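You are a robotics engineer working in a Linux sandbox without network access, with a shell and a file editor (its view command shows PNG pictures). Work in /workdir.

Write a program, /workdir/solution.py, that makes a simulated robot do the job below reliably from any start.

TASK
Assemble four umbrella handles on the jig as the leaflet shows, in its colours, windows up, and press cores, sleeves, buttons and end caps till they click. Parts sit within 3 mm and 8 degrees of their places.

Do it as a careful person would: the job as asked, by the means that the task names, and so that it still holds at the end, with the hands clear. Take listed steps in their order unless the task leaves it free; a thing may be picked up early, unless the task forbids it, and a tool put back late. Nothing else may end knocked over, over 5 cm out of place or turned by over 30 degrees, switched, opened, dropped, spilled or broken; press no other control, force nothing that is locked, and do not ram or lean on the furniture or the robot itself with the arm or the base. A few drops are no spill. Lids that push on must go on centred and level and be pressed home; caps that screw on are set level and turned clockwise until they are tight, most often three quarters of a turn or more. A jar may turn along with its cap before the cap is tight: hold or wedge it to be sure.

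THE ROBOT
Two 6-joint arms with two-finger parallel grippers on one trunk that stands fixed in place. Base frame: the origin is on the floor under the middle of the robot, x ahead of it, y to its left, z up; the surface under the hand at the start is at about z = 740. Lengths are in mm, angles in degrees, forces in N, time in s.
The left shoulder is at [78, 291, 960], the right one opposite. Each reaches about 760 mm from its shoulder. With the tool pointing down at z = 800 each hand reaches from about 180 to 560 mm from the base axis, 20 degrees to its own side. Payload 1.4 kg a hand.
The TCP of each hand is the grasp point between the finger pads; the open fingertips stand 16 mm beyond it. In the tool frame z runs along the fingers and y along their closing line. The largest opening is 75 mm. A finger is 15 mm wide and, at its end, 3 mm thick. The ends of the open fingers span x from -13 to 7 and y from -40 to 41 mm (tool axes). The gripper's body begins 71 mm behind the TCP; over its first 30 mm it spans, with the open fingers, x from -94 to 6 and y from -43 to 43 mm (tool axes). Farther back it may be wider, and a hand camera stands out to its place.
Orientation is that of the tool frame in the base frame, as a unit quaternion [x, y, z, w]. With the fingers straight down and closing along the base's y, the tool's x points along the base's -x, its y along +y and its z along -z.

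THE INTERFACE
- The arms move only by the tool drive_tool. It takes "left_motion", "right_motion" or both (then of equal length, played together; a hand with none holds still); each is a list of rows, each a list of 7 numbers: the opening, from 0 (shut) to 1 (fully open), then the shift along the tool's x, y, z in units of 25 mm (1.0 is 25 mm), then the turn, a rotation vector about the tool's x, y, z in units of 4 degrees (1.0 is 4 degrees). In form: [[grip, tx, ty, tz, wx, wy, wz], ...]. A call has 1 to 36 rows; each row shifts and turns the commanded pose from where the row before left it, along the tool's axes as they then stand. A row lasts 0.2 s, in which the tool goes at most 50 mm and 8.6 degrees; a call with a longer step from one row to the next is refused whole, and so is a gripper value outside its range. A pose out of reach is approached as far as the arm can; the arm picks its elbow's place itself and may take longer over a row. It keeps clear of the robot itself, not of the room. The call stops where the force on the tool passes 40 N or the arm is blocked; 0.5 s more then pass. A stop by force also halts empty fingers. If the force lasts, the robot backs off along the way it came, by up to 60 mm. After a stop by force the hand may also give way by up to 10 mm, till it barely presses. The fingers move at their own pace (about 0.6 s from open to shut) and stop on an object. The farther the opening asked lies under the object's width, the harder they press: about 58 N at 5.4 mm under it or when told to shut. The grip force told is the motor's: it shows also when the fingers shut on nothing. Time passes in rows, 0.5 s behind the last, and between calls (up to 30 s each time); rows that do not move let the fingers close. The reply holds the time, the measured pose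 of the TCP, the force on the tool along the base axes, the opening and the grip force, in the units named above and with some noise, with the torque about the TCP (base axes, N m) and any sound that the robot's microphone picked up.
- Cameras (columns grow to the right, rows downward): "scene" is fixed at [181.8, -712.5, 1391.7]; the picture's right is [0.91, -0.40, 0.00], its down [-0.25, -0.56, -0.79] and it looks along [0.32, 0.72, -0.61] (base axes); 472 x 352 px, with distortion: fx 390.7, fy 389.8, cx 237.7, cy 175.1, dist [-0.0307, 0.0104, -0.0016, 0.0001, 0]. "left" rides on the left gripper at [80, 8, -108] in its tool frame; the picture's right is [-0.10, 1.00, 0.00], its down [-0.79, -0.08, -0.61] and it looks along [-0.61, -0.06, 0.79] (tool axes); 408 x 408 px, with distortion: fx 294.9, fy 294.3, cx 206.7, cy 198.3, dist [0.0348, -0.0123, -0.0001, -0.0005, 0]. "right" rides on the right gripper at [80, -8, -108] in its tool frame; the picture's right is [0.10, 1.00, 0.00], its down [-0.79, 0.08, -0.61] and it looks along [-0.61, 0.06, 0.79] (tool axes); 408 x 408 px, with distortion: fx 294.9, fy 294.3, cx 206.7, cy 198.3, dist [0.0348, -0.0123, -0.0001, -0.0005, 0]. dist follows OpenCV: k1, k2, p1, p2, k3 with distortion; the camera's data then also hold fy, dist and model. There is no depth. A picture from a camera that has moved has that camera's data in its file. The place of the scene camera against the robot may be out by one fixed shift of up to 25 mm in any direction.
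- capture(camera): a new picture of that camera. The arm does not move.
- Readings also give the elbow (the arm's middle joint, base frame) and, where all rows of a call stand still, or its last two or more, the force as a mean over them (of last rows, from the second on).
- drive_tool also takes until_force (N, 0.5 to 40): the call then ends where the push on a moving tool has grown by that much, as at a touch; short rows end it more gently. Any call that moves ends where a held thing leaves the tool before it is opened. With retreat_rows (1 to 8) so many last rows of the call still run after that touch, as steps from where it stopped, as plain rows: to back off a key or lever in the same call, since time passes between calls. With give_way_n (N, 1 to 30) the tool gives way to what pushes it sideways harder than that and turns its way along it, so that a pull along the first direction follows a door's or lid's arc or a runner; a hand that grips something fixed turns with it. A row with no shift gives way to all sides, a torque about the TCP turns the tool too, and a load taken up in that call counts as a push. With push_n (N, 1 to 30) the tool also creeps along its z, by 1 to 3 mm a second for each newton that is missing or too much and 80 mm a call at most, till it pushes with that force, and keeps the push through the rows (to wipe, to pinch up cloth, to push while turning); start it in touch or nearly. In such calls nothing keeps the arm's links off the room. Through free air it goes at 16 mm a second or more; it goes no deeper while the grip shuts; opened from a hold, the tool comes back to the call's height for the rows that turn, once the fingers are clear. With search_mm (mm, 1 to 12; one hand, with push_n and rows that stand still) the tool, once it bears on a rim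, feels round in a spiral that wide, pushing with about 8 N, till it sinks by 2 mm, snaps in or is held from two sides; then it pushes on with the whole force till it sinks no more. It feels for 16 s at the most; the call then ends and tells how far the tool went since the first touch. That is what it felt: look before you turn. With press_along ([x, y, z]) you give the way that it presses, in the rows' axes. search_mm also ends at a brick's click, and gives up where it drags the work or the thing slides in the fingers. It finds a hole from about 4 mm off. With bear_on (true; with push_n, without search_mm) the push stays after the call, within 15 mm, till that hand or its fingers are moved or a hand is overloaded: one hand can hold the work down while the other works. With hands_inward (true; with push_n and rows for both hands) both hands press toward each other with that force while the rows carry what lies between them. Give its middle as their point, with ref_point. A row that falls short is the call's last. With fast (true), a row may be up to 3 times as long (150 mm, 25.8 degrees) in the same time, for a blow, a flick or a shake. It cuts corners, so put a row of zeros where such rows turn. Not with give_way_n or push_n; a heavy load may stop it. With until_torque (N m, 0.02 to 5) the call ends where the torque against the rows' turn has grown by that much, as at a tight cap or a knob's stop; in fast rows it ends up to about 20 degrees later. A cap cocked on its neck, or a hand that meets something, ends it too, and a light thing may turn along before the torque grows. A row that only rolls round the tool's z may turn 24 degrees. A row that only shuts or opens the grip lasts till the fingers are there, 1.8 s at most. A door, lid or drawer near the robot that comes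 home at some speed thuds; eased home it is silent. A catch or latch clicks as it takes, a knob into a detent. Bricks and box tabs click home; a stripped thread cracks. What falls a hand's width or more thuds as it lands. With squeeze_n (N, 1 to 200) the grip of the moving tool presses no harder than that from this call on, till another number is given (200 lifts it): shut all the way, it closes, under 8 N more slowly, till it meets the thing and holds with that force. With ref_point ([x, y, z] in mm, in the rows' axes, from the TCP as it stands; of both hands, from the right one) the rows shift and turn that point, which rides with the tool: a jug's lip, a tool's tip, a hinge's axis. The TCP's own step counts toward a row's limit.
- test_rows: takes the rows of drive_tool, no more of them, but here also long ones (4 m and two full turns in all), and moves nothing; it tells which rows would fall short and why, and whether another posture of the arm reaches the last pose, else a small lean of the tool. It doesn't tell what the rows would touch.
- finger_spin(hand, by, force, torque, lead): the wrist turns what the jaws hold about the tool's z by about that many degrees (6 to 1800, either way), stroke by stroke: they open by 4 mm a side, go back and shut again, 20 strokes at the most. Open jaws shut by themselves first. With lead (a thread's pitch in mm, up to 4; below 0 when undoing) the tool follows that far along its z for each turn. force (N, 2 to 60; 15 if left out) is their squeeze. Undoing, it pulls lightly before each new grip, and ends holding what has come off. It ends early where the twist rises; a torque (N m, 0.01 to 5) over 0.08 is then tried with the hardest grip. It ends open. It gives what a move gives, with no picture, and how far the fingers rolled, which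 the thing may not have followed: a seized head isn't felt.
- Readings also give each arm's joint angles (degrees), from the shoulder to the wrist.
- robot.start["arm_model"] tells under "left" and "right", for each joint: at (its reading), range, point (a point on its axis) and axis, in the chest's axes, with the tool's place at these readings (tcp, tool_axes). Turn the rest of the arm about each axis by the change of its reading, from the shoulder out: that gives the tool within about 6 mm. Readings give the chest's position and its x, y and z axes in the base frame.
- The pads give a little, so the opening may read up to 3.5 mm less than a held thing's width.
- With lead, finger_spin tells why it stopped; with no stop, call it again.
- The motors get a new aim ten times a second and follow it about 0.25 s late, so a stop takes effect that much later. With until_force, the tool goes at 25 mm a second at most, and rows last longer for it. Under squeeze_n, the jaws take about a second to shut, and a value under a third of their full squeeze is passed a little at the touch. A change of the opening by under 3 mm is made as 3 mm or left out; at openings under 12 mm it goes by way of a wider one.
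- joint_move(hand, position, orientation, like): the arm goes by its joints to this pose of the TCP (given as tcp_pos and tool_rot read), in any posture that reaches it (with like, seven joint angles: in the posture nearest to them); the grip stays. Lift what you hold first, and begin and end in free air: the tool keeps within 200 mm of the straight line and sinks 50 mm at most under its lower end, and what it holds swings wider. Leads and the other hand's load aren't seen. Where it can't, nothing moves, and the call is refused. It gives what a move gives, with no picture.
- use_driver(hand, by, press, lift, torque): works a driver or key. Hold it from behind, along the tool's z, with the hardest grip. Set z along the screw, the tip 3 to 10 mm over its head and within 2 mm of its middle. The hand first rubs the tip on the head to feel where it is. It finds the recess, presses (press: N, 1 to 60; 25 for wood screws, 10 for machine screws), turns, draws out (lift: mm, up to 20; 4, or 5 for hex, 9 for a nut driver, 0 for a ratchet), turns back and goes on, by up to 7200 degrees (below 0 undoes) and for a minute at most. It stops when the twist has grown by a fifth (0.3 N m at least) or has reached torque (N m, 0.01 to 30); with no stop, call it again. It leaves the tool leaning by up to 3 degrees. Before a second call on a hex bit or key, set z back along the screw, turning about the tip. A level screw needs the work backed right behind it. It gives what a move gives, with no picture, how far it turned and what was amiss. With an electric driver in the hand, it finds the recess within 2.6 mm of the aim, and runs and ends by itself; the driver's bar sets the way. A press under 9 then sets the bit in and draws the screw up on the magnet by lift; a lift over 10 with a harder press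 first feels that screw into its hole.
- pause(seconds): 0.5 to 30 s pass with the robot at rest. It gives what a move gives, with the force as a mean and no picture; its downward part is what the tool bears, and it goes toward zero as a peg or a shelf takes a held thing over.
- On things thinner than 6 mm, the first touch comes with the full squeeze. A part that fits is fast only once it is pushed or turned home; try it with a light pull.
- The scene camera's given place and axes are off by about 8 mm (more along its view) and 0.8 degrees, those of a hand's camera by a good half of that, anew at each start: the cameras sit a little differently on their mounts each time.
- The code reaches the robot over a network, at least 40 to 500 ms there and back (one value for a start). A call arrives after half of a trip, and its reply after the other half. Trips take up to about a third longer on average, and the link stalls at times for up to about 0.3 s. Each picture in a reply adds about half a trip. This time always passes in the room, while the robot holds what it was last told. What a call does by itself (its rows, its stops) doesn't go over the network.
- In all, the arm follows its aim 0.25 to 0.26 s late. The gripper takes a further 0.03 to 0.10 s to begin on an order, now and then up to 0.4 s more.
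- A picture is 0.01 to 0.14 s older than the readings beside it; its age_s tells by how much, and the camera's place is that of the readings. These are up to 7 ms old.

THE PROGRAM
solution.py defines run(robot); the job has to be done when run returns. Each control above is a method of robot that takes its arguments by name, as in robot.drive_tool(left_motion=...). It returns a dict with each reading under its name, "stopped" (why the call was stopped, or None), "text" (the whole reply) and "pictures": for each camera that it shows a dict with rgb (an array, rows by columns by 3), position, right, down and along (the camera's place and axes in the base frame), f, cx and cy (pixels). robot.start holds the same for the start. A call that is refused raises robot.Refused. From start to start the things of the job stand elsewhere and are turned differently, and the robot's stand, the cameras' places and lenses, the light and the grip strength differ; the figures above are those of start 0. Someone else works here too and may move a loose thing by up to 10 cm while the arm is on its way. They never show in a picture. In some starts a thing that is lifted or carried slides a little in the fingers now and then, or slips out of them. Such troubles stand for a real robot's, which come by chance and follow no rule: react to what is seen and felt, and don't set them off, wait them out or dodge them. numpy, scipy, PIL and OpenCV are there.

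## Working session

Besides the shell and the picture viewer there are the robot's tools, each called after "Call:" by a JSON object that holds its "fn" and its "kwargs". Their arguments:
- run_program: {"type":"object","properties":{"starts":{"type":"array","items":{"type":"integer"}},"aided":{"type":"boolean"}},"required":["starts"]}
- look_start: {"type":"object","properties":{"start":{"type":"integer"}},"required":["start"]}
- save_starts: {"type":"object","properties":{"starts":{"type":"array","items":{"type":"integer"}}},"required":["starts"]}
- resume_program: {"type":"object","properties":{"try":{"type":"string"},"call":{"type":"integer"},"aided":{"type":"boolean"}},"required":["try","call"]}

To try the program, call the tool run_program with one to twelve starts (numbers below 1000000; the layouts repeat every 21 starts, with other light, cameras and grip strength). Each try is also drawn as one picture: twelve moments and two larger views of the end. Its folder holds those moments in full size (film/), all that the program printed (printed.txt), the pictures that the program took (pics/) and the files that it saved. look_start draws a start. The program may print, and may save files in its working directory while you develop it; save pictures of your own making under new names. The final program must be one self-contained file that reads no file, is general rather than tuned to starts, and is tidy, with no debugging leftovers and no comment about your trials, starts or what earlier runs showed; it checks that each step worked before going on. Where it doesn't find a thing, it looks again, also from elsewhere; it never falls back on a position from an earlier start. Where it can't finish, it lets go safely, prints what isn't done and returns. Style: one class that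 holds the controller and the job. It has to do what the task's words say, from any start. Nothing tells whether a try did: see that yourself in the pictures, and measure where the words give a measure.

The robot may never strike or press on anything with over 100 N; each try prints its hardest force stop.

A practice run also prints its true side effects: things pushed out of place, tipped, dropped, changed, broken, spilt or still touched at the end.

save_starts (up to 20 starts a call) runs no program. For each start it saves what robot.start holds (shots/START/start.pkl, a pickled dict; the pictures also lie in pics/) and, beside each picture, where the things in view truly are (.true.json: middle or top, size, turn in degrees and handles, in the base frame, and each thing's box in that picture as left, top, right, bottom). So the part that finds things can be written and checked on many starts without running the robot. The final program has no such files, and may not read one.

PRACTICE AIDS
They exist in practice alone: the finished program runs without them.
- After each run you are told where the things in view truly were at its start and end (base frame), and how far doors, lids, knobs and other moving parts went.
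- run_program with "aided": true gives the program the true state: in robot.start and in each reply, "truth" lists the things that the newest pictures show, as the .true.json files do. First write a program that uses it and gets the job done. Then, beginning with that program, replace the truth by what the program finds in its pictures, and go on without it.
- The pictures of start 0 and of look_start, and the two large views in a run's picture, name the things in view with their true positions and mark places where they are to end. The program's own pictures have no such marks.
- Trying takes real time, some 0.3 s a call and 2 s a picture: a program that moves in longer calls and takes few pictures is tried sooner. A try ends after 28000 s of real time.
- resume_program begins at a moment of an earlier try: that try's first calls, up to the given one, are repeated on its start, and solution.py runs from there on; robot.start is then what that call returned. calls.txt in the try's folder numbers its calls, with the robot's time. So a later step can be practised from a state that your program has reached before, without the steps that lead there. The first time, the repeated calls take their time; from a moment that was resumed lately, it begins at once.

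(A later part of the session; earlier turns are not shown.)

```bash
cd /workdir && cat src/f_find.py src/g_plan.py
```

```text
    # ------------------------------------------------------------------------------ finding things

    def loose(self, kind=None, colour=None):
        return [thing for thing in self.things
                if thing.slot is None and kind in (None, thing.kind.name) and colour in (None, thing.colour)]

    def forget(self, things):
        self.things = [thing for thing in self.things if not any(thing is other for other in things)]

    def wanted(self, kind, colour):
        """How many parts of a kind and colour are neither on the jig nor known to lie anywhere."""
        return kind.colours.count(colour) - sum(thing.kind is kind and thing.colour == colour for thing in self.things)

    def surroundings(self, skip=None):
        """Everything known to stand on the table, but one thing."""
        return combine([(thing.pose, thing.kind.shape) for thing in self.loose() if thing is not skip]
                       + [(fixture.pose, fixture.shape) for fixture in self.fixtures] + [(self.jig, self.work)])

    def sweep(self):
        """Pictures of the whole table from both hands, each time from other places."""
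        views, (swing, twirl) = [], ((0, 0), (-4, -25), (-2, 20))[self.sweeps % 3]
        self.sweeps += 1
        for hand, arm in self.arms.items():
            arm.opening = 75.
            self.park(hand)
        for station in np.add(SWEEP, (0, swing, 0, 0, twirl)):
            self.drive({hand: [(inverse(hand, around(hand, *station))[0], 1.)] for hand in HANDS}, 1)
            views += [self.look(hand) for hand in HANDS]
        return views

    def viewpoints(self, place, count, hands=HANDS, skip=None):
        """A hand, and tool poses from which its camera sees a place from near by and from different sides."""
        scene, options = self.surroundings(skip), []
        poses = np.array([shift(*place) @ rotation @ shift(10 + .1 * back, 0, -105 - back) for rotation in OUTLOOKS for back in (0, 30)])
        poses = poses[apply(poses, hand_points(75))[..., 2].min(1) > SAFE_HEIGHT - 8]
        for hand in hands:
            lines = (poses @ self.arms[hand].camera)[:, :3, 3] - place
            costs = self.awkwardness(hand, poses) / 2 + ((np.degrees(np.arccos(unit(lines)[:, 2])) - 30) / 20) ** 2
            costs += norm(lines, axis=1) / 40 + self.chance.uniform(0, .6, len(poses))
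            for depth in (0, 6):
                costs += 5 * hidden(lines, scene.planes @ shift(*place + (0, 0, 3 - depth)), -.5)
            chosen, total = [], 0
            for _ in range(count):
                best = np.argmin(costs)
                chosen, total = chosen + [poses[best]] * int(np.isfinite(costs[best])), total + costs[best]
                costs += 8 * np.exp(-(norm(unit(lines) - unit(lines[best]), axis=1) / .4) ** 2)
            options.append((total, hand, chosen))
        return min(options, key=lambda option: option[0])[1:]

    def look_at(self, place, count=1, hands=HANDS, skip=None):
        hand, poses = self.viewpoints(place, count, hands, skip)
        self.make_room(hand)
        self.arms[hand].opening, views = 75., []
        for pose in poses:
            self.travel(hand, pose)
            views.append(self.look(hand))
        return views

    def calibrate(self, views):
        """Calibrates cameras and arms on the fingers and the jig; gives the further views that it took."""
        more = []
        for hand, side in zip(HANDS, (1, -1)):
            own = [view for view in views if view.hand == hand]
            self.calibrate_camera(hand, own[:7])
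            self.balance_colours(hand, own)
            sights = 0
            for x, y in ((-15, 60), (-15, -20), (-60, 20), (50, 60), (-15, 130), (-100, 60)):
                for view in self.look_at(apply(self.jig, (x, side * y, 0)), 2, [hand]) if sights < 4 else []:
                    sights += self.sight_jig(view) if sights else self.find_jig(view)
                    more.append(view)
            if not sights and not any(self.find_jig(view) for view in own[::-1]):
                raise RuntimeError('the jig is not to be seen')
        return more

    def survey(self):
        """Finds all the parts that are not yet on the jig."""
        views = self.sweep()
        if self.sweeps == 1:
            views += self.calibrate(views)
        for x, y in ((45, 110), (45, 0), (45, -110), (-25, -80), (-25, 80)):
            views += self.look_at(apply(self.jig, (x, y, -32)))
        for view in views:
            self.place_view(view)
        self.take_stock(views)

    def take_stock(self, views):
        self.forget(self.loose())
        self.map_table(views)
        for kind in sorted(self.kinds.values(), key=lambda kind: -kind.area[1] - 1000 * kind.round):
            for colour in dict.fromkeys(kind.colours):
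                self.things += self.spot(views, kind, colour, self.wanted(kind, colour), .3)

    def inspect(self, thing):
        """Looks closely at where a thing should be; tells whether it lies there or near by, and forgets it if not."""
        self.forget([thing])
        for _ in range(3):
            place = thing.pose[:3, 3]
            views = self.look_at(place, 2)
            for fixture in self.fixtures:
                if views and len(fixture.shape.edges) and (np.abs(apply(inv(fixture.pose), place)) < (65, 145, 30)).all():
                    fixture.pose = (self.find_tray(views[:1], fixture.pose) or fixture).pose
            for found in self.spot(views, thing.kind, thing.colour, 1, .3, place):
                symmetries = [np.eye(4)] if thing.kind.round else thing.kind.grasps.symmetries
                pose = max((found.pose @ symmetry for symmetry in symmetries), key=lambda pose: np.trace(inv(thing.pose) @ pose))
                confirmed = thing.score > .42 and norm(untwist(inv(thing.pose) @ pose)) < 25
                if thing.kind.name in ('core', 'sleeve') and pose[2, 3] < TABLE + thing.kind.rests[0][2, 3] + 5:
                    pose = find_roll(thing.kind.shape, pose, views)
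                thing.pose, thing.score, thing.doubt = pose, found.score, upright_doubt(pose, (4, 4, 2.5), (2, 2, 4))
                if found.score > (.42 if confirmed else .55):
                    self.things.append(thing)
                    return True
        self.blanks.append(thing)
        return False

    def map_table(self, views):
        """Works out where the table is bare, and where the holders and the leaflet stand."""
        votes = {name: np.zeros(CELLS.shape[:2]) for name in ('seen', 'table', 'wood', 'white')}
        for view in views:
            pixels, seen = in_sight(view, CELLS)
            tones = sample(view.tone, pixels)
            for name in votes:
                votes[name] += seen if name == 'seen' else seen & painted(tones, name)
        self.bare = cv2.morphologyEx(np.uint8(votes['table'] > .35 * votes['seen']), cv2.MORPH_OPEN, np.ones((5, 5)))
        self.top = cv2.convexHull(np.float32(CELLS[self.bare > 0, :2]))
        self.wall = self.top[..., 1].max() + 5
        wood = (votes['wood'] > .5 * votes['seen']) & (votes['seen'] > 1)
        behind = (apply(inv(self.jig), CELLS)[..., 0] > 50) & (votes['table'] < 1) & (votes['white'] > .5 * votes['seen'])
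        self.wood, self.fixtures, trays = CELLS[wood], [], []
        for mask, rise in ((wood, (0, 0, 10)), (behind, (100, 0, 280))):
            count, labels = cv2.connectedComponents(cv2.morphologyEx(np.uint8(mask), cv2.MORPH_OPEN, np.ones((3, 3))))
            for cells in (CELLS[labels == label, :2] for label in range(1, count)):
                if len(cells) > 120:
                    centre, size, angle = cv2.minAreaRect(np.float32(cells))
                    pose = shift(*centre, TABLE + 10) @ turn('z', angle + 90 * (size[0] > size[1]))
                    foot = np.insert(cv2.convexHull(np.float32(cells))[:, 0], 2, TABLE, axis=1)
                    foot = foot if len(foot) < 9 else np.insert(cv2.boxPoints((centre, size, angle)), 2, TABLE, axis=1)
                    trays.append(abs(min(size) - 86) < 9 and self.find_tray(views, pose))
                    self.fixtures.append(Record(pose=np.eye(4), shape=plain([np.vstack([foot, foot + rise])])))
        if any(trays):
            best = np.argmax([tray.quality if tray else 0 for tray in trays])
            self.fixtures[best] = trays[best]

    @staticmethod
    def find_tray(views, guess):
        """The holder with two rails if it stands near a pose, else None."""
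        model, doubt = tray_shape(), spread([4, 4, 2], [.5, .5, 2])
        near = sorted(views, key=lambda view: np.abs(apply(inv(view.pose), guess[:3, 3]) - (0, -40, 200)) @ (1, 1, .5))[:2]
        fits = [(fit(sharpen(view), model, inv(view.pose) @ guess @ turn('z', flip), doubt, reach=12, widths=(4, 3, 2, 1.4, 1)), view)
                for view in near for flip in (0, 180)]
        result, view = max(fits, key=lambda pair: pair[0].quality * pair[0].support ** .2)
        return Record(pose=view.pose @ result.pose, shape=model, quality=result.quality) if result.quality > .6 else None

    def floor(self, kind, place):
        """The height of what a part would lie on at a place; a round part hides most of its holder."""
        if kind.round:
            return TABLE + 10 * (np.sum(norm((self.wood - place)[:, :2], axis=1) < 55) > 40)
        heights = TABLE + np.arange(0, 26.)
        ground = combine([(fixture.pose, fixture.shape) for fixture in self.fixtures] + [(self.jig, PLATE)])
        return heights[distance(np.c_[np.tile(place[:2], (len(heights), 1)), heights - .5], ground) <= 0].max()

    def spot(self, views, kind, colour, count, least, near=None):
        """Up to so many parts of a kind and colour that these views show with at least some score, the likeliest first."""
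        scene, masks, groups, things = self.surroundings(), [patches(view, colour) for view in views] * (count > 0), [], []
        if kind.name == 'core':
            masks = [cv2.morphologyEx(np.uint8(mask), cv2.MORPH_CLOSE, np.ones((5, 5))) > 0 for mask in masks]
        level, size = apply(kind.rests[0], kind.middle)[2], np.sqrt(kind.area[1])

        def exposed(view, place):
            points = apply(inv(view.pose), [place + (0, 0, 4)])
            return in_sight(view, place)[1] and not hidden(points, scene.planes @ view.pose, -1)[0]

        def votes(group):
            place = group[0].place
            return len(group) - sum(exposed(view, place) and not cv2.getRectSubPix(np.uint8(mask), (17, 17), in_sight(view, place)[0]).any()
                                    for view, mask in zip(views, masks))

        found = [blob for view, mask in zip(views, masks) for blob in blobs(view, mask, TABLE + 5 + level, *kind.area)]
        for blob in sorted(found, key=lambda blob: blob.range):
            blob.floor = self.floor(kind, blob.place)
            blob.place = on_level(blob.view, blob.pixel, blob.floor + level)[0]
            inside = cv2.pointPolygonTest(self.top, tuple(blob.place[:2]), True) > 4
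            if inside and (near is None or norm(blob.place - near) < 130) and exposed(blob.view, blob.place):
                group = next((group for group in groups if norm(group[0].place - blob.place) < 9 + size / 4), None)
                if group is None:
                    groups.append([blob])
                elif all(other.view is not blob.view for other in group):
                    group.append(blob)
        for vote, group in sorted(((votes(group), group) for group in groups), key=lambda pair: -pair[0])[:2 * count + 5]:
            if vote > 0:
                score, pose = identify(kind, group[:3], group[0].floor, kind.rests + kind.leaning * int(group[0].floor > TABLE + 9))
                score += .025 * min(vote - 3, 2) - (0 if near is None else min(norm((pose[:3, 3] - near)[:2]) / 200, .2))
                score -= .15 * sum(near is None and blank.kind is kind and norm((blank.pose - pose)[:3, 3]) < 15 for blank in self.blanks)
                things.append(Record(kind=kind, colour=colour, pose=pose, slot=None, sides=None, score=score,
                                     doubt=upright_doubt(pose, (4, 4, 2.5), (2, 2, 4))))
        chosen = []
        for thing in sorted(things, key=lambda thing: -thing.score):
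            if thing.score > least and all(norm((thing.pose - other.pose)[:3, 3]) > .7 * size for other in chosen):
                chosen.append(thing)
        return chosen[:count]

    # ------------------------------------------------------------------------------ choosing grasps

    def seat(self, kind, slot, back=0.):
        return self.jig @ shift(y=PEGS[slot]) @ shift(*(kind.seat - back * kind.way))

    def way_up(self, hand, poses):
        """How the tool leaves poses, for each mm of height: straight up if the arm reaches so, else along the fingers."""
        upright = self.angles(hand, shift(z=55) @ poses)[1] > -1
        return np.where(upright[..., None], (0., 0, 1), poses[..., :3, 2] / np.minimum(poses[..., 2:3, 2], -.4))

    def crowding(self, hand, poses, openings, scene):
        """The cost of how near to other things the hand comes at poses and on its way down to them."""
        points = hand_points(openings) @ np.swapaxes(poses[:, :3, :3], 1, 2) + poses[:, None, :3, 3]
        gaps = distance(points + np.multiply.outer((0, 11, 24), self.way_up(hand, poses)[:, None]), scene)
        worst = (gaps - np.minimum(.05 * (16 - SKIN[:, 2]), 5)).min((0, 2))
        return np.where(worst < -2, np.inf, .3 * np.maximum(0, 3.5 - worst) ** 2 + 6 * np.maximum(0, -worst))

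    def awkwardness(self, hand, poses):
        """The cost of tool poses for an arm: near its limits, the trunk or the room's wall, or leaning sideways."""
        low = (poses[..., 2, :] @ BULGES).min(-1) < TABLE + 5
        costs, possible = np.full(low.shape, np.inf), ~low & (poses[..., 2, 2] < -.4) & (np.abs(poses[..., 2, 1]) < .62)
        poses = poses[possible]
        backed = [self.angles(hand, pose)[1] for pose in (poses, shift(z=45) @ poses, poses @ shift(z=-50))]
        room = np.minimum(backed[0], np.maximum(backed[1] + 4, backed[2] + 2))
        camera, body = poses @ (80, 0, -108, 1), poses @ (-38, 0, -53, 1)
        gaps = [norm(np.maximum(centre[:, [0, 2]] - TRUNK_EDGE, 0), axis=1) - radius for centre, radius in ((camera, 29), (body, 77))]
        wrist = (poses @ (-44, 0, -240, 1))[:, :2]
        forearm = wrist + 135 * unit(wrist - base_of(hand)[:2, 3])
        gaps += [self.wall + 8 - y for y in (forearm[:, 1], camera[:, 1] + 45, body[:, 1] + 75)]
        gap = np.min(gaps + [norm(camera[:, :2] - base_of(hand)[:2, 3], axis=1) - 95], axis=0)
        cost = (np.maximum(14 - room, 0) / 8) ** 2 + (np.maximum(30 - gap, 0) / 10) ** 2 + (poses[:, 2, 1] / .33) ** 2
        costs[possible] = np.where((room < 1) | (gap < 8), np.inf, cost)
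        return costs

    def distrust(self, poses):
        """The cost of tool poses that are like those of grasps which came to nothing."""
        return sum(8 * np.exp(-(((poses - failure)[:, :3] / (.4, .4, .4, 15)) ** 2).sum((1, 2))) for failure in self.failures)

    def plan(self, thing, grasps, targets, extra=0.):
        """The cheapest of some grasps that takes a thing to one of the target poses, or None."""
        scene, best, limit = self.surroundings(thing), None, 60.
        for hand, symmetry in product(HANDS, grasps.symmetries[:thing.sides]):
            start = thing.pose @ symmetry
            poses = start @ grasps.poses
            costs = grasps.costs + self.awkwardness(hand, poses) + self.distrust(poses)
            for batch in np.array_split(np.argsort(costs), len(costs) // 200 + 1):
                batch = batch[costs[batch] + np.min(extra) < limit]
                if not len(batch):
                    break
                crowding = np.array([self.crowding(hand, poses[batch], grasps.widths[batch] + play, scene) + (14 - play) / 5
                                     for play in (14, 8)])
                for cost, narrow, number in sorted(zip(costs[batch] + crowding.min(0), crowding.argmin(0), batch)):
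                    if cost + np.min(extra) >= limit:
                        break
                    ends, width = targets @ grasps.poses[number], grasps.widths[number]
                    totals = cost + self.awkwardness(hand, ends) + extra
                    rows = np.argsort(totals)[:3]
                    if totals[rows[0]] < limit:
                        total = (totals[rows] + self.crowding(hand, shift(z=4) @ ends[rows], width + 8, scene)).min()
                        if total < limit:
                            limit, best = total - .1, Record(cost=total, hand=hand, symmetry=symmetry, start=start, width=width,
                                                             grasp=grasps.poses[number], opening=width + 14 - 6 * narrow)
        return best

    def in_the_way(self, place, margin=0.):
        """Whether a place is where the handles will be, or behind them."""
        x, y, _ = apply(inv(self.jig), place)
        return -122 - margin < x < 140 and abs(y) < 160 + margin

    def shortlist(self, places, rest, grasps, goals, extra):
        """The best poses for a part that lies so at one of some places, with the cost of taking it on to a goal."""
        poses = np.array([shift(*place[:2], TABLE) @ turn('z', yaw) @ rest for place in places for yaw in range(-180, 180, 15)])
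        onward = np.full(len(poses), 30.)
        for hand, symmetry in product(HANDS, grasps.symmetries[:4]):
            heights = (rest @ symmetry @ grasps.poses)[:, 2]
            usable = np.flatnonzero((heights[:, 2] < -.62) & (np.abs(heights[:, 1]) < .4) & (heights @ (0, 0, 16, 1) > 3)
                                    & ((heights @ BULGES).min(1) > 5))
            costs = grasps.costs[usable] + (self.awkwardness(hand, goals[:, None] @ grasps.poses[usable]) + extra[:, None]).min(0)
            for cost, number in sorted(zip(costs, usable))[:6]:
                if cost < onward.min() + 3:
                    onward = np.minimum(onward, cost + self.awkwardness(hand, poses @ symmetry @ grasps.poses[number]))
        best = np.argsort(onward + self.chance.uniform(0, 2, len(poses)))[:150]
        return poses[best], onward[best]

    def stopovers(self, thing, slot):
        """Poses on the bare table for a thing, and the cost of going on from each: upright ones, then ones as it lies now.

        A round part that has rolled is turned back by steps, and a button that lies upside down is put on its side first.
        """
        kind, scene = thing.kind, self.surroundings(thing)
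        room = 3 * cv2.distanceTransform(np.pad(self.bare, 1), cv2.DIST_L2, 3)[1:-1, 1:-1]
        need = 26 + .45 * np.sqrt(kind.area[1])
        ring = need * np.vstack([arc(0, radius, count=12)[:, [1, 2, 0]] for radius in (.3, .65, 1)])
        places = [place for place in CELLS[:150:9, ::9][room[:150:9, ::9] > .7 * need]
                  if not self.in_the_way(place, need - 15) and distance(place + ring, scene).min() > 4]
        if not places:
            raise RuntimeError('there is no room on the table')
        poses, onward = self.shortlist(places, kind.rests[0], kind.fitting, self.seat(kind, slot, kind.short)[None], np.zeros(1))
        targets = np.vstack([poses @ inv(kind.rests[0]) @ tilt for tilt in kind.tilts])
        extra = np.concatenate([onward] + [onward + 3] * (len(kind.tilts) - 1))
        rest = grounded(kind.shape, frame(thing.pose[:3, :3]))
        upright = max((rest @ symmetry)[2, 2] for symmetry in kind.grasps.symmetries[:thing.sides])
        if kind.round and upright < .8:
            roll = np.degrees(np.arctan2(rest[2, 1], rest[2, 2]))
            return (poses @ turn('x', roll - 38 * np.sign(roll)), onward), None
        if kind.round or upright > .95:
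            return (targets, extra), (poses @ turn('x', 180 * (rest[2, 2] < 0)), onward)
        if upright < -.9:
            side, tipped = (grounded(kind.shape, turn('x', angle)) for angle in (90, 110))
            targets, extra = self.shortlist(places, side, kind.grasps, targets[::5], extra[::5])
            targets = targets @ inv(side) @ tipped
        poses, onward = self.shortlist(places, rest, kind.grasps, targets[::5], extra[::5])
        return (np.vstack([targets, poses]), np.r_[extra, onward + 5]), (poses, onward + 5)

    def plan_stopover(self, thing, slot):
        """The best way to put a thing down elsewhere: a plan or None, with its targets and their costs."""
        square, rough = self.stopovers(thing, slot)
        options = [(self.plan(thing, thing.kind.grasps, *square), *square)]
        if not thing.kind.round and not (options[0][0] and options[0][0].cost < rough[1].min() + 9):
            grasps = grasp_set(rough_grasps(thing.kind.shape, thing.pose), [np.eye(4)])
            options.append((self.plan(thing, grasps, *rough), *rough))
        return min(options, key=lambda option: option[0].cost if option[0] else np.inf)
```

```bash
cd /workdir && cat src/h_handle.py
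```

```text
    # ------------------------------------------------------------------------------ taking and putting down

    def blockers(self, view, skip=None):
        """The planes of the held part and of the loose things near the camera, in its frame."""
        arm, planes = self.arms[view.hand], [np.zeros((0, 20, 4))]
        for thing in self.loose():
            pose = inv(arm.camera) @ arm.grip if thing is arm.held else inv(view.pose) @ thing.pose
            if thing is not skip and norm(pose[:3, 3]) < 260:
                planes.append(thing.kind.shape.planes @ inv(pose))
        return np.vstack(planes)

    def locate(self, thing, view):
        """Corrects a thing's pose by a view; gives the fit's quality."""
        guess, doubt = inv(view.pose) @ thing.pose, thing.doubt + spread(.7, .3)
        reach = min(30, 2.5 * np.sqrt(np.trace(doubt[:3, :3])) * view.lens['f'] / guess[2, 3])
        result = fit(sharpen(view, *thing.kind.contrast), thing.kind.shape, guess, doubt, self.blockers(view, thing), reach)
        thing.pose, thing.doubt = view.pose @ result.pose, inv(inv(doubt) + result.information / 4)
        return result.quality

    def feel_floor(self, thing, view):
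        """Lowers the open fingers till they stand beside a flat part, which tells its height better than a picture."""
        self.move(view.hand, [shift(z=-13) @ self.tool(view.hand)], FEELING)
        rise = self.lowest(view.hand, self.tool(view.hand)) + thing.kind.rests[0][2, 3] - thing.pose[2, 3]
        sight = (thing.pose - view.pose)[:3, 3]
        if -5.5 < rise < 4:
            thing.pose = shift(*sight * rise / sight[2]) @ thing.pose
        return rise

    def note_grip(self, hand, thing, grasp):
        """Works out how a part sits in the fingers that have just shut on it and squared it."""
        arm = self.arms[hand]
        grip = inv(self.tool(hand)) @ thing.pose
        if thing.kind.round:
            axis = grip[:3, 0]
            correction = np.cross(axis, unit(axis * (1, 0, 1)))
            turns = np.diag([.7, 1., .7]) ** 2 + 9 * np.outer(axis, axis)
        else:
            correction = np.cross(grip[:3, :3] @ grasp[:3, 1], (0, 1, 0))
            turns = np.diag([.8, 1.5, .8]) ** 2
        grip[:3, :3] = cv2.Rodrigues(correction)[0] @ grip[:3, :3]
        grip[1, 3] = inv(grasp)[1, 3]
        doubt, back = spread([1.2, .35, 1.2], 0), adjoint(frame(grip[:3, :3].T))
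        doubt[3:, 3:] = turns
        arm.held, arm.grip, arm.grip_quality = thing, grip, .6
        arm.first_grip, arm.grip_doubt = grip, back @ doubt @ back.T

    def check_grip(self, view):
        """Corrects where the held part sits in the fingers, also after a slide."""
        arm = self.arms[view.hand]
        if arm.gap < 4:
            raise RuntimeError('the %s has slipped out of the fingers' % arm.held.kind.name)
        kind, guess = arm.held.kind, inv(arm.camera) @ arm.first_grip
        sharp = sharpen(view, *kind.contrast)
        result = fit(sharp, kind.shape, guess, arm.grip_doubt, widths=(2.5, 2, 1.4, 1, 1), start=inv(arm.camera) @ arm.grip)
        if result.quality < .8 * arm.grip_quality:
            back = adjoint(frame(arm.grip[:3, :3].T))
            slid = fit(sharp, kind.shape, guess, back @ spread([3, .5, 3], [1.5, 7, 1.5]) @ back.T + 4 * arm.grip_doubt,
                       reach=16, widths=(4, 3, 2, 1.4, 1, 1))
            shares = [coloured(view, option.pose, kind.patch, arm.held.colour) for option in (result, slid)]
            if slid.quality > result.quality + .12 and shares[1] > shares[0] - .02:
                result, arm.first_grip = slid, arm.camera @ slid.pose
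                arm.grip_doubt = arm.grip_doubt + spread(.5, .5)
        arm.grip, arm.grip_quality = arm.camera @ result.pose, (arm.grip_quality + result.quality) / 2
        return result.quality

    def pick(self, thing, plan, exact):
        """Takes a part; for an exact grasp the fingers have to find it as wide as it should be."""
        hand, arm, back = plan.hand, self.arms[plan.hand], adjoint(inv(plan.symmetry))
        thing.pose, thing.doubt = plan.start, back @ thing.doubt @ back.T
        self.failures.append(plan.start @ plan.grasp)
        self.make_room(hand)
        arm.opening = min(75, plan.width + 30)
        up = self.way_up(hand, plan.start @ plan.grasp)
        self.travel(hand, shift(*55 * up) @ thing.pose @ plan.grasp)
        for height, opening, pace in ((26, arm.opening, .4), (2, plan.opening, .2)):
            if self.locate(thing, self.look(hand)) < .25:
                raise RuntimeError('the %s is not where it was seen' % thing.kind.name)
            arm.opening = opening
            self.move(hand, [shift(*height * up) @ thing.pose @ plan.grasp], pace)
        view = self.look(hand)
        self.locate(thing, view)
        if exact and thing.kind.name == 'button':
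            self.feel_floor(thing, view)
        if self.settle(hand, thing.pose @ plan.grasp, (1.2, 1, .8, 2.5, 2.5, 2.5)) > 5:
            raise RuntimeError('the fingers do not get round the ' + thing.kind.name)
        gap = self.set_fingers(hand, 0)
        if gap < 4 or exact and not -3.5 < gap - plan.width < 1.2:
            self.set_fingers(hand, plan.opening)
            raise RuntimeError('the fingers missed the ' + thing.kind.name)
        self.note_grip(hand, thing, plan.grasp)
        self.move(hand, [shift(*35 * up) @ self.tool(hand)], .3)
        self.check_grip(self.look(hand))
        self.failures.pop()

    def let_go(self, hand):
        """Opens the fingers a little and lifts them off the part."""
        arm = self.arms[hand]
        thing, arm.held = arm.held, None
        thing.pose = self.tool(hand) @ arm.grip
        self.drive({hand: [(self.neutral(hand), 1.)]})
        self.set_fingers(hand, arm.gap + 9)
        arm.opening += 8 * thing.kind.round
        self.move(hand, [shift(*30 * self.way_up(hand, self.tool(hand))) @ self.tool(hand)], .3)

    def put_down(self, hand, targets, extra):
        """Puts the held part down at the best of some poses, or else where it came from."""
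        arm = self.arms[hand]
        scene, poses = self.surroundings(arm.held), np.vstack([targets, [arm.held.pose]]) @ inv(arm.grip)
        costs = np.r_[self.awkwardness(hand, poses[:-1]) + extra, 50]
        best = np.argsort(costs)[:15]
        goal = poses[best[np.argmin(costs[best] + np.minimum(self.crowding(hand, shift(z=1) @ poses[best], arm.gap + 9, scene), 15))]]
        self.travel(hand, shift(z=20) @ goal)
        self.move(hand, [shift(z=6) @ goal], .2)
        self.settle(hand, shift(z=5) @ goal, (3, 3, 3, 3, 3, 4), tries=2)
        self.move(hand, [shift(z=-4) @ goal], FEELING)
        self.let_go(hand)

    # ------------------------------------------------------------------------------ fitting

    def sight(self, hand):
        """Measures the held part and the jig in one picture."""
        view = self.look(hand)
        self.check_grip(view)
        self.sight_jig(view, self.blockers(view))

    def offset(self, hand, slot):
        """How far the held part's nose is before its place at the seat, and how far to each side."""
        arm = self.arms[hand]
        kind = arm.held.kind
        nose = apply(inv(self.seat(kind, slot)) @ self.tool(hand) @ arm.grip, kind.way * kind.nose) - kind.way * kind.nose
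        return -nose @ kind.way, nose[kind.way == 0]

    def aim(self, hand, slot, back, aside=(0, 0)):
        """The tool's pose that has the held part so far before its seat."""
        arm, place = self.arms[hand], np.zeros(3)
        place[arm.held.kind.way == 0] = aside
        return self.seat(arm.held.kind, slot, back) @ shift(*place) @ inv(arm.grip)

    def axes(self, kind):
        """The way a kind of part goes in, and the two directions across it."""
        return np.array([kind.way, *np.eye(3)[kind.way == 0]]) @ self.jig[:3, :3].T

    def slide(self, hand, slot, goal):
        """Moves the tool slowly toward a pose; gives how far before its seat the held part then is."""
        self.move(hand, [goal], FEELING)
        return self.offset(hand, slot)[0]

    def tap(self, hand, slot):
        """Moves the held part straight on till a little beyond where it meets its mate."""
        kind = self.arms[hand].held.kind
        length = self.offset(hand, slot)[0] - kind.entry + 5
        return self.slide(hand, slot, shift(*self.axes(kind)[0] * length) @ self.tool(hand))

    def note_touch(self, hand, excess):
        """The held part touched so much sooner than expected, so it sits that much farther along the camera's line of sight."""
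        arm = self.arms[hand]
        sight, way = (arm.grip - arm.camera)[:3, 3], self.axes(arm.held.kind)[0] @ self.tool(hand)[:3, :3]
        arm.first_grip = arm.grip = shift(*sight * np.clip(excess, -3, 3) / (sight @ way)) @ arm.grip
        arm.grip_doubt = spread(.15, .7)

    def enter(self, hand, slot, belief):
        """Feels the held part into its mate, each time where that is likeliest after the misses so far."""
        arm = self.arms[hand]
        kind = arm.held.kind

        def passes(aside):
            return 1 / (1 + (norm((ASIDES - aside[..., None, :]) / kind.play, axis=-1) / .9) ** 6)

        nose, rim, drift = shift(*kind.way * kind.nose), kind.entry, np.array([.6 * (kind.name == 'catch'), 0])
        for attempt in range(12):
            aside = ASIDES[np.argmax(passes(ASIDES) @ belief)]
            self.move(hand, [self.aim(hand, slot, rim + 3, aside - drift)], .15)
            for _ in range(1 + (attempt == 0)):
                self.sight(hand)
                goal = self.aim(hand, slot, rim + 2, aside - drift)
                self.settle(hand, goal @ arm.grip @ nose, kind.tolerance, arm.grip @ nose, 4)
            places = [self.offset(hand, slot)[1]]
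            left = self.tap(hand, slot)
            places.append(self.offset(hand, slot)[1])
            rim = np.clip(left, rim, kind.entry + 2.5 * kind.round)
            inside = max(kind.inside, rim - 3.2)
            if left > inside or kind.name == 'button':
                self.nudge(hand, self.axes(kind), 2.2, 1.3)
            if kind.round and inside < self.offset(hand, slot)[0] < rim - .8:
                self.nudge(hand, self.axes(kind), 4.5, 3)
            if self.offset(hand, slot)[0] < inside:
                return aside
            drift = np.clip(drift + .35 * (places[1] - aside), -3, 3)
            belief *= np.prod(1 - .5 * passes(np.array([places[1], self.offset(hand, slot)[1]])), axis=0)
            if kind.name == 'catch' and attempt == 0:
                self.note_touch(hand, .7 * (left - kind.entry))
        raise RuntimeError('the %s does not go in' % kind.name)

    def advance(self, hand, slot, aside):
        """Slides the held part on as far as it goes, a sleeve riding high over the catch; tells whether it is at its seat."""
        kind, left, stalls = self.arms[hand].held.kind, self.offset(hand, slot)[0], 0
        while left > kind.short + 2.5 and stalls < (5 if left > kind.short + 4 else 1):
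            place = aside + np.array([.8 * (0, 0, 1, -1, 0)[stalls], kind.lift * (1 + .6 * stalls) * (left > 4)])
            before, left = left, self.slide(hand, slot, self.aim(hand, slot, max(left - 8, kind.short - 2), place))
            if left > max(before - 2, kind.short + 2.5):
                self.nudge(hand, self.axes(kind), 2.5 + .5 * stalls, 1.5 + 1.5 * stalls)
                left = self.offset(hand, slot)[0]
            if left > max(before - 1.5, kind.short + 2.5):
                stalls += 1
                if kind.lift and left > 4:
                    left = min(left, self.slide(hand, slot, self.aim(hand, slot, left + 3, place + (0, 1))))
        return left < kind.short + 6

    def press_harder(self, hand):
        """Takes a core or sleeve on its mate anew, with the fingers leaning more along it to spare the wrist, and presses again."""
        arm = self.arms[hand]
        kind, pose = arm.held.kind, self.tool(hand) @ arm.grip
        lean = np.degrees(np.arcsin(self.tool(hand)[:3, 2] @ pose[:3, 0]))
        pitches = np.arange(lean + 6, 50, 3)
        if kind.name == 'cap' or not len(pitches):
            return False
        pivot = self.tool(hand) @ inv(PAD)
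        tools = np.array([pivot @ turn('y', lean - pitch) @ PAD for pitch in pitches])
        costs = self.awkwardness(hand, tools) + self.crowding(hand, tools, arm.gap + 12, self.surroundings(arm.held)) - pitches / 5
        if np.isinf(costs.min()):
            return False
        self.set_fingers(hand, arm.gap + 12)
        self.move(hand, [tools[np.argmin(costs)]], .2)
        self.settle(hand, tools[np.argmin(costs)], (1.5, 1, 1.5, 3, 3, 3), tries=3)
        self.set_fingers(hand, 0)
        arm.first_grip = arm.grip = inv(self.tool(hand)) @ pose
        return self.press(hand, self.axes(kind))

    def mount(self, hand, slot):
        """Puts the held part in its place and sees that it is home."""
        thing = self.arms[hand].held
        kind, clicks = thing.kind, self.clicks
        self.travel(hand, shift(z=12) @ self.aim(hand, slot, kind.clear))
        self.sight(hand)
        if kind.round:
            self.move(hand, [self.aim(hand, slot, kind.clear)], .3)
        self.move(hand, [self.aim(hand, slot, kind.entry + 9, (-12 * (kind.name == 'button'), 0))], .25)
        self.sight(hand)
        belief = (1 + ((ASIDES - kind.aside) ** 2).sum(1) / 2) ** -2.5
        if kind.name == 'button':
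            self.move(hand, [self.aim(hand, slot, kind.entry + 3, (-12, 0))], .2)
            self.note_touch(hand, self.tap(hand, slot) - kind.entry)
            self.slide(hand, slot, shift(z=4) @ self.tool(hand))
            self.enter(hand, slot, belief)
            self.let_go(hand)
            if not self.persist(partial(self.press_button, hand, thing, slot, clicks), 2):
                self.turn_over(thing, slot)
            return
        for _ in range(3):
            if self.advance(hand, slot, self.enter(hand, slot, belief)):
                if kind.name == 'catch':
                    self.let_go(hand)
                    self.check_catch(hand, thing, slot)
                    return
                if self.clicks > clicks or self.press(hand, self.axes(kind)) or self.press_harder(hand):
                    self.note_fitted(thing, slot)
                    self.let_go(hand)
                    return
        raise RuntimeError('the %s does not go home' % kind.name)

    def poke(self, hand, place):
        """Shuts the fingers and sets their tips on a place from above."""
        self.set_fingers(hand, 0)
        pose = pinch(frame(self.tool(hand)[:3, :3]), place)
        self.move(hand, [shift(z=5) @ pose], .25)
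        self.settle(hand, shift(z=4) @ pose, (1.5, 1, 2, 4, 4, 6), tries=3)
        self.move(hand, [shift(z=-9) @ self.tool(hand)], FEELING)

    def press_button(self, hand, thing, slot, clicks):
        """Presses a button that lies in its window with the fingertips; tells whether it has clicked."""
        if self.clicks == clicks:
            view = self.look(hand)
            self.sight_jig(view, self.blockers(view))
            self.poke(hand, apply(self.seat(thing.kind, slot), (0, 0, 5.5)))
            self.nudge(hand, self.axes(thing.kind), 4, 2)
            self.press(hand, self.axes(thing.kind))
            self.move(hand, [shift(*30 * self.way_up(hand, self.tool(hand))) @ self.tool(hand)], .3)
            self.set_fingers(hand, 40)
        if self.clicks > clicks:
            self.note_fitted(thing, slot)
        return self.clicks > clicks

    def turn_over(self, thing, slot):
        """Takes out a button that won't click.  Its faces look alike, so only this shows that it lies upside down."""
        thing.pose, thing.doubt, thing.sides = self.seat(thing.kind, slot, 1) @ turn('x', 180), spread(1.5, 3), 2
        self.persist(partial(self.shift_aside, thing, slot), 3)

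    def note_fitted(self, thing, slot):
        thing.slot, model = slot, plain(thing.kind.shape.solids) if thing.kind.name == 'catch' else thing.kind.shape
        self.work = combine([(np.eye(4), self.work), (shift(y=PEGS[slot]) @ shift(*thing.kind.seat), model)])

    def check_catch(self, hand, thing, slot):
        """Looks whether a catch has dropped to its seat, and taps it down if it stands too high."""
        for _ in range(3):
            view, seat = self.look(hand), self.seat(thing.kind, slot)
            self.sight_jig(view, thing.kind.shape.planes @ inv(inv(view.pose) @ seat))
            sharp, core = sharpen(view, *thing.kind.contrast), self.work.planes @ inv(inv(view.pose) @ self.jig)
            result = max((fit(sharp, thing.kind.shape, inv(view.pose) @ self.seat(thing.kind, slot, height), spread([.5, .7, 1.5], 2), core)
                          for height in (0, 3, 6, 9, 12)), key=lambda result: result.quality)
            height = apply(inv(self.seat(thing.kind, slot)), (view.pose @ result.pose)[:3, 3])[2]
            if coloured(view, result.pose, thing.kind.patch[-1:], 'beige') < .25:
                raise RuntimeError('the catch is not in its slot')
            if height < 2.5:
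                self.note_fitted(thing, slot)
                return
            self.poke(hand, apply(seat, (0, 0, height + 12)))
            for above, pace in ((10, FEELING), (42, .3)):
                self.move(hand, [pinch(frame(self.tool(hand)[:3, :3]), apply(seat, (0, 0, above)))], pace)
            self.set_fingers(hand, 40)
        raise RuntimeError('the catch does not go down')
```

```bash
cd /workdir && cat src/i_job.py && cat dev/ex.py && cat build.py
```

```text
    # ------------------------------------------------------------------------------ the job

    def shift_aside(self, thing, slot, direct=None):
        """Puts a thing upright on the bare table, unless taking it straight to the jig is easier; tells whether it did."""
        plan, targets, extra = self.plan_stopover(thing, slot)
        if direct and (plan is None or direct.cost < plan.cost + 4):
            return False
        if plan is None:
            raise RuntimeError('no hand can take the ' + thing.kind.name)
        self.pick(thing, plan, False)
        self.put_down(plan.hand, targets, extra)
        return True

    def recover(self):
        """Puts down what a hand holds, and lifts both hands clear."""
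        for hand, arm in self.arms.items():
            if arm.held and (arm.held.slot is not None or self.set_fingers(hand, 0) < 4):
                arm.held.pose, arm.held = frame(None, np.r_[self.tool(hand)[:2, 3], TABLE + 10]), None
            if arm.held:
                slot = min(range(4), key=lambda slot: norm(self.offset(hand, slot)[1]))
                left, aside = self.offset(hand, slot)
                if left < arm.held.kind.clear and norm(aside) < 15:
                    self.move(hand, [self.aim(hand, slot, arm.held.kind.clear, aside)], .2)
                self.put_down(hand, *self.stopovers(arm.held, slot)[0])
            self.move(hand, [self.above(hand, self.tool(hand))], .4)

    def persist(self, step, tries):
        """Repeats a step till it reports that it is done, recovering after each trouble; tells whether it got done."""
        for _ in range(tries):
            try:
                if step():
                    return True
            except (RuntimeError, self.robot.Refused) as trouble:
                print('Trying again:', trouble)
                for _ in range(3):
                    with suppress(RuntimeError, self.robot.Refused):
                        self.recover()
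                        break
                else:
                    raise
        return False

    def complete(self):
        """Whether every part is on the jig or known to lie somewhere."""
        return not any(self.wanted(kind, colour) for kind in self.kinds.values() for colour in kind.colours)

    def find_all(self):
        self.survey()
        for thing in self.loose():
            if thing.score < .6:
                self.inspect(thing)
        return self.complete()

    def clear_jig(self):
        """Moves away the catches and buttons that the handles would cover or screen."""
        for thing in self.loose('catch') + self.loose('button'):
            if self.in_the_way(thing.pose[:3, 3]):
                if not self.inspect(thing):
                    self.find_all()
                    return False
                if self.in_the_way(thing.pose[:3, 3]):
                    nearest = np.argmin(np.abs(PEGS - apply(inv(self.jig), thing.pose[:3, 3])[1]))
                    self.shift_aside(thing, nearest if thing.kind.name == 'catch' else BUTTONS.index(thing.colour))
        return not any(self.in_the_way(thing.pose[:3, 3]) for thing in self.loose('catch') + self.loose('button'))

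    def fitted(self, kind, slot):
        return any(thing.kind is kind and thing.slot == slot for thing in self.things)

    def fit_part(self, kind, slot):
        """One go at getting a part onto the jig; tells whether it is there."""
        if self.fitted(kind, slot):
            return True
        if not self.loose(kind.name, kind.colours[slot]):
            self.survey()
        target = self.seat(kind, slot, kind.short)[None]

        def effort(thing):
            plan = self.plan(thing, kind.fitting, target)
            return plan.cost if plan else 50 + norm((thing.pose - target[0])[:3, 3])

        things = self.loose(kind.name, kind.colours[slot])
        thing = min(things, key=effort, default=None)
        if thing and self.inspect(thing):
            plan = self.plan(thing, kind.fitting, target)
            if plan and plan.cost < 4 or not self.shift_aside(thing, slot, plan):
                self.pick(thing, plan, True)
                self.mount(plan.hand, slot)
        return self.fitted(kind, slot)

    def assemble(self):
        """Does each step of the leaflet for all four handles before the next, and says what is left undone."""
        slots = list(range(4))
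        try:
            self.persist(self.find_all, 3)
            for kind in self.kinds.values():
                if kind.name in ('core', 'sleeve'):
                    self.persist(self.clear_jig, 8)
                for slot in slots[:]:
                    if not self.persist(partial(self.fit_part, kind, slot), 14):
                        slots.remove(slot)
            for hand in HANDS:
                self.persist(lambda: self.park(hand) or True, 2)
        except (RuntimeError, self.robot.Refused) as trouble:
            print('Stopped:', trouble)
        missing = ['%s of handle %d' % (kind.name, slot + 1) for kind in self.kinds.values() for slot in range(4) if not self.fitted(kind, slot)]
        print('Not done: ' + ', '.join(missing) if missing else 'All four handles are assembled.')


def run(robot):
    Assembler(robot).assemble()
import sys;sys.path.insert(0,'/workdir/dev')
from dv import *
import traceback,resource
def quiet(): sys.stdout=open('out.txt','w',buffering=1)
class Abort(BaseException): pass
class Proxy:
    limit=2200
    def __init__(s,r): s.r=r; s.n=0; s.start=r.start; s.Refused=r.Refused; s.truth=r.start.get('truth') or []; s.t=0; s.seen={}
    def __getattr__(s,k):
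        f=getattr(s.r,k)
        def g(**a):
            s.n+=1
            if s.n>s.limit: raise Abort()
            r=f(**a); s.t=r.get('time_s',s.t)
            if k=='capture': s.truth=r.get('truth') or []; s.seen.update({t['name']:t for t in s.truth})
            else:
                ex=[l for l in r['text'].split('\n') if l and not l.startswith(('time_s','left_','right_','chest','truth','right joints allow','left joints allow','stops so far','head pan')) and 'hardest press' not in l]
                if ex: print('   [%d] REPLY'%s.n,' | '.join(ex)[:200])
            return r
        return g
def pd(P): return '(%.0f %.0f %.0f) yaw %.0f tilt %.0f'%(*P[:3,3],np.degrees(np.arctan2(P[1,0],P[0,0])),np.degrees(np.arccos(np.clip(P[2,2],-1,1))))
def td(t): return '%s %s %s s%.2f'%(t.colour,t.kind.name,pd(t.pose),t.score)
class X(Assembler):
    def __init__(s,robot):
        quiet(); s.last=None; Assembler.__init__(s,Proxy(robot)); pickle.dump(robot.start,open('start.pkl','wb')); s.resumed=False; s.slot=0
    def save(s,name):
        d={k:v for k,v in s.__dict__.items() if k not in('robot','reply','last','view')}; d['_n']=s.robot.n
        pickle.dump(d,open('state_%04d.pkl'%s.robot.n,'wb')); print('== %s  call %d t %.0f cpu %.0f MB %d'%(name,s.robot.n,s.robot.t,time.process_time(),resource.getrusage(0).ru_maxrss//1024))
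    @classmethod
    def restore(cls,robot,f):
        quiet(); s=cls.__new__(cls); s.last=None; d=load(f); s.robot=Proxy(robot); s.robot.n=d.pop('_n'); s.__dict__.update(d); s.resumed=True
        K=part_kinds()
        for k in K: s.kinds[k].__dict__.update(K[k].__dict__)
        return s
    def keep(s,name,**k):
        v=s.view; a=s.arms[v.hand]
        pickle.dump(dict(tag=name,n=v.n,h=v.hand,gap=v.gap,c=v.command,q=v.joints,truth=s.robot.truth,pose=v.pose,camera=a.camera,jig=s.jig,grip=a.grip if a.held else None,held=a.held and a.held.kind.name,table=a.table.copy(),**k),open('looks.pkl','ab'))
    def near(s,th,r=45):
        T=sorted([t for t in s.robot.truth if t['name'].endswith(th.kind.name)],key=lambda t:norm(t['centre']-th.pose[:3,3]))
        return ' | true %s (%.0f %.0f %.0f) yaw %s tilt %s'%(T[0]['name'],*T[0]['centre'],T[0].get('yaw'),T[0].get('tilt')) if T and norm(T[0]['centre']-th.pose[:3,3])<r else ' | no truth near'
    def off(s,h):
        a=s.arms[h]; o=s.offset(h,s.slot); return '%.1f (%.1f %.1f) r%s'%(o[0],*o[1],np.round(untwist(inv(s.jig)@s.tool(h)@a.grip)[3:],1))
    # ---- logged steps
    def look(s,h):
        s.view=Assembler.look(s,h); s.view.n=s.robot.n; s.keep('look'); return s.view
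    def find_all(s):
        if s.resumed: return True
        r=Assembler.find_all(s); print('FIND_ALL',r); return r
    def clear_jig(s):
        if any(s.in_the_way(t.pose[:3,3]) for t in s.loose('catch')+s.loose('button')): s.save('clear')
        return Assembler.clear_jig(s)
    def fit_part(s,kind,slot):
        if not s.fitted(kind,slot): s.slot=slot; s.save('%s %d'%(kind.name,slot))
        return Assembler.fit_part(s,kind,slot)
    def recover(s):
        print('   in',' < '.join(f.name for f in traceback.extract_tb(sys.exc_info()[2])[::-1] if 'prog.py' in f.filename),'call',s.robot.n); Assembler.recover(s)
    def find_jig(s,v):
        r=Assembler.find_jig(s,v); print('   find_jig',v.hand,r,'Q %.2f'%(s.last.quality if s.last else 0),pd(s.jig)); return r
    def take_stock(s,views):
        pickle.dump(dict(calls=[v.n for v in views],errors=s.errors,doubt=s.doubt,arms={h:(a.camera,a.table) for h,a in s.arms.items()}),open('survey_%04d.pkl'%s.robot.n,'wb'))
        Assembler.take_stock(s,views); print('STOCK call',s.robot.n,'fixtures',[('tray '+pd(f.pose)) if len(f.shape.edges) else np.round(f.shape.solids[0].mean(0)).tolist() for f in s.fixtures])
        for t in s.loose(): print('     ',td(t))
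    def inspect(s,th):
        t=td(th); n=s.robot.n; r=Assembler.inspect(s,th); print('  inspect[%d+%d] %s -> %s'%(n,s.robot.n-n,t,pd(th.pose)+' s%.2f'%th.score+s.near(th) if r else 'NONE'+s.near(th,130))); return r
    def feel_floor(s,th,v): r=Assembler.feel_floor(s,th,v); print('   floor %.2f'%r)
    def press_button(s,h,th,slot,c):
        n=s.robot.n; r=Assembler.press_button(s,h,th,slot,c); print('  BUTTON[%d]'%n,r,s.near(Record(kind=th.kind,pose=s.seat(th.kind,slot))),'seat',s.seat(th.kind,slot)[:3,3]); return r
    def poke(s,h,p): Assembler.poke(s,h,p); print('   poke',(s.tool(h)-pinch(frame(s.tool(h)[:3,:3]),p))[:3,3])
    def shift_aside(s,th,slot,direct=None):
        print('  stage? %s direct %s'%(td(th),direct and '%s %.1f'%(direct.hand,direct.cost))); r=Assembler.shift_aside(s,th,slot,direct)
        if r: print('  STAGED',td(th),'call',s.robot.n)
        return r
    def pick(s,th,plan,exact):
        print('  pick[%d] %s cost %.1f w %.1f open %.1f'%(s.robot.n,plan.hand,plan.cost,plan.width,plan.opening),np.round(untwist(plan.grasp@DOWN),1),'tool',np.round(untwist(plan.start@plan.grasp@DOWN)[3:])); Assembler.pick(s,th,plan,exact)
    def mount(s,h,slot):
        print('  mount[%d]'%s.robot.n); th=s.arms[h].held; Assembler.mount(s,h,slot); print('  MOUNTED',th.kind.name,slot,'clicks',s.clicks)
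    def enter(s,h,slot,b):
        r=Assembler.enter(s,h,slot,b); print('  entered[%d]'%s.robot.n,r); return r
    def settle(s,h,*a,**k):
        n=s.robot.n; r=Assembler.settle(s,h,*a,**k); print('   settle %.2f in %d'%(r,s.robot.n-n)); return r
    def press(s,h,d):
        p=s.tool(h)[:3,3]; r=Assembler.press(s,h,d); print('  press[%d]'%s.robot.n,r,'at',s.force,'of %.1f'%norm(s.strongest(h,s.arms[h].joints,d,0)),s.tool(h)[:3,3]-p); return r
    def slide(s,h,slot,goal):
        o=s.off(h); r=Assembler.slide(s,h,slot,goal); print('   slide',o,'->',s.off(h)); return r
    def nudge(s,h,*a): Assembler.nudge(s,h,*a); print('   nudge',a[1:],s.off(h) if s.arms[h].held else '')
    def note_touch(s,h,e): print('   touch %.2f'%e); Assembler.note_touch(s,h,e)
    def locate(s,th,v):
        P=th.pose; q=Assembler.locate(s,th,v); print('   locate[%d] %s Q %.2f'%(v.n,th.kind.name,q),untwist(inv(P)@th.pose),s.near(th)); s.keep('loc',kind=th.kind.name,thing=th.pose); return q
    def check_grip(s,v):
        a=s.arms[v.hand]; P=a.first_grip; q=Assembler.check_grip(s,v); print('   grip[%d] gap %.1f Q %.2f'%(v.n,a.gap,q),untwist(inv(P)@a.grip),'' if P is a.first_grip else 'SLID'); s.keep('grip'); return q
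    def sight_jig(s,v,b=None):
        P=inv(v.pose)@s.jig; s.last=None; r=Assembler.sight_jig(s,v,b); print('   jig[%d]'%v.n,r,'Q %.2f'%(s.last.quality if s.last else 0),untwist(inv(P)@inv(v.pose)@s.jig)); s.keep('jig'); return r
    def check_catch(s,h,th,slot):
        try: Assembler.check_catch(s,h,th,slot)
        finally: print('  catch check[%d]'%s.robot.n,s.near(Record(kind=th.kind,pose=s.seat(th.kind,slot))))
def go(robot,resume=None,cls=X):
    s=cls.restore(robot,resume) if resume else cls(robot)
    try: s.assemble(); s.save('end')
    except Abort: print('ABORT')
    except Exception: traceback.print_exc(file=sys.stdout)
    for h,a in s.arms.items(): print('drag',h,a.drag.ravel())
import glob,sys
src=''.join(open(f).read() for f in sorted(glob.glob('/workdir/src/[a-z]_*.py')))
open('/workdir/dev/prog.py','w').write(src.rstrip()+'\n')
if 'final' in sys.argv: open('/workdir/solution.py','w').write(src.rstrip()+'\n')
```

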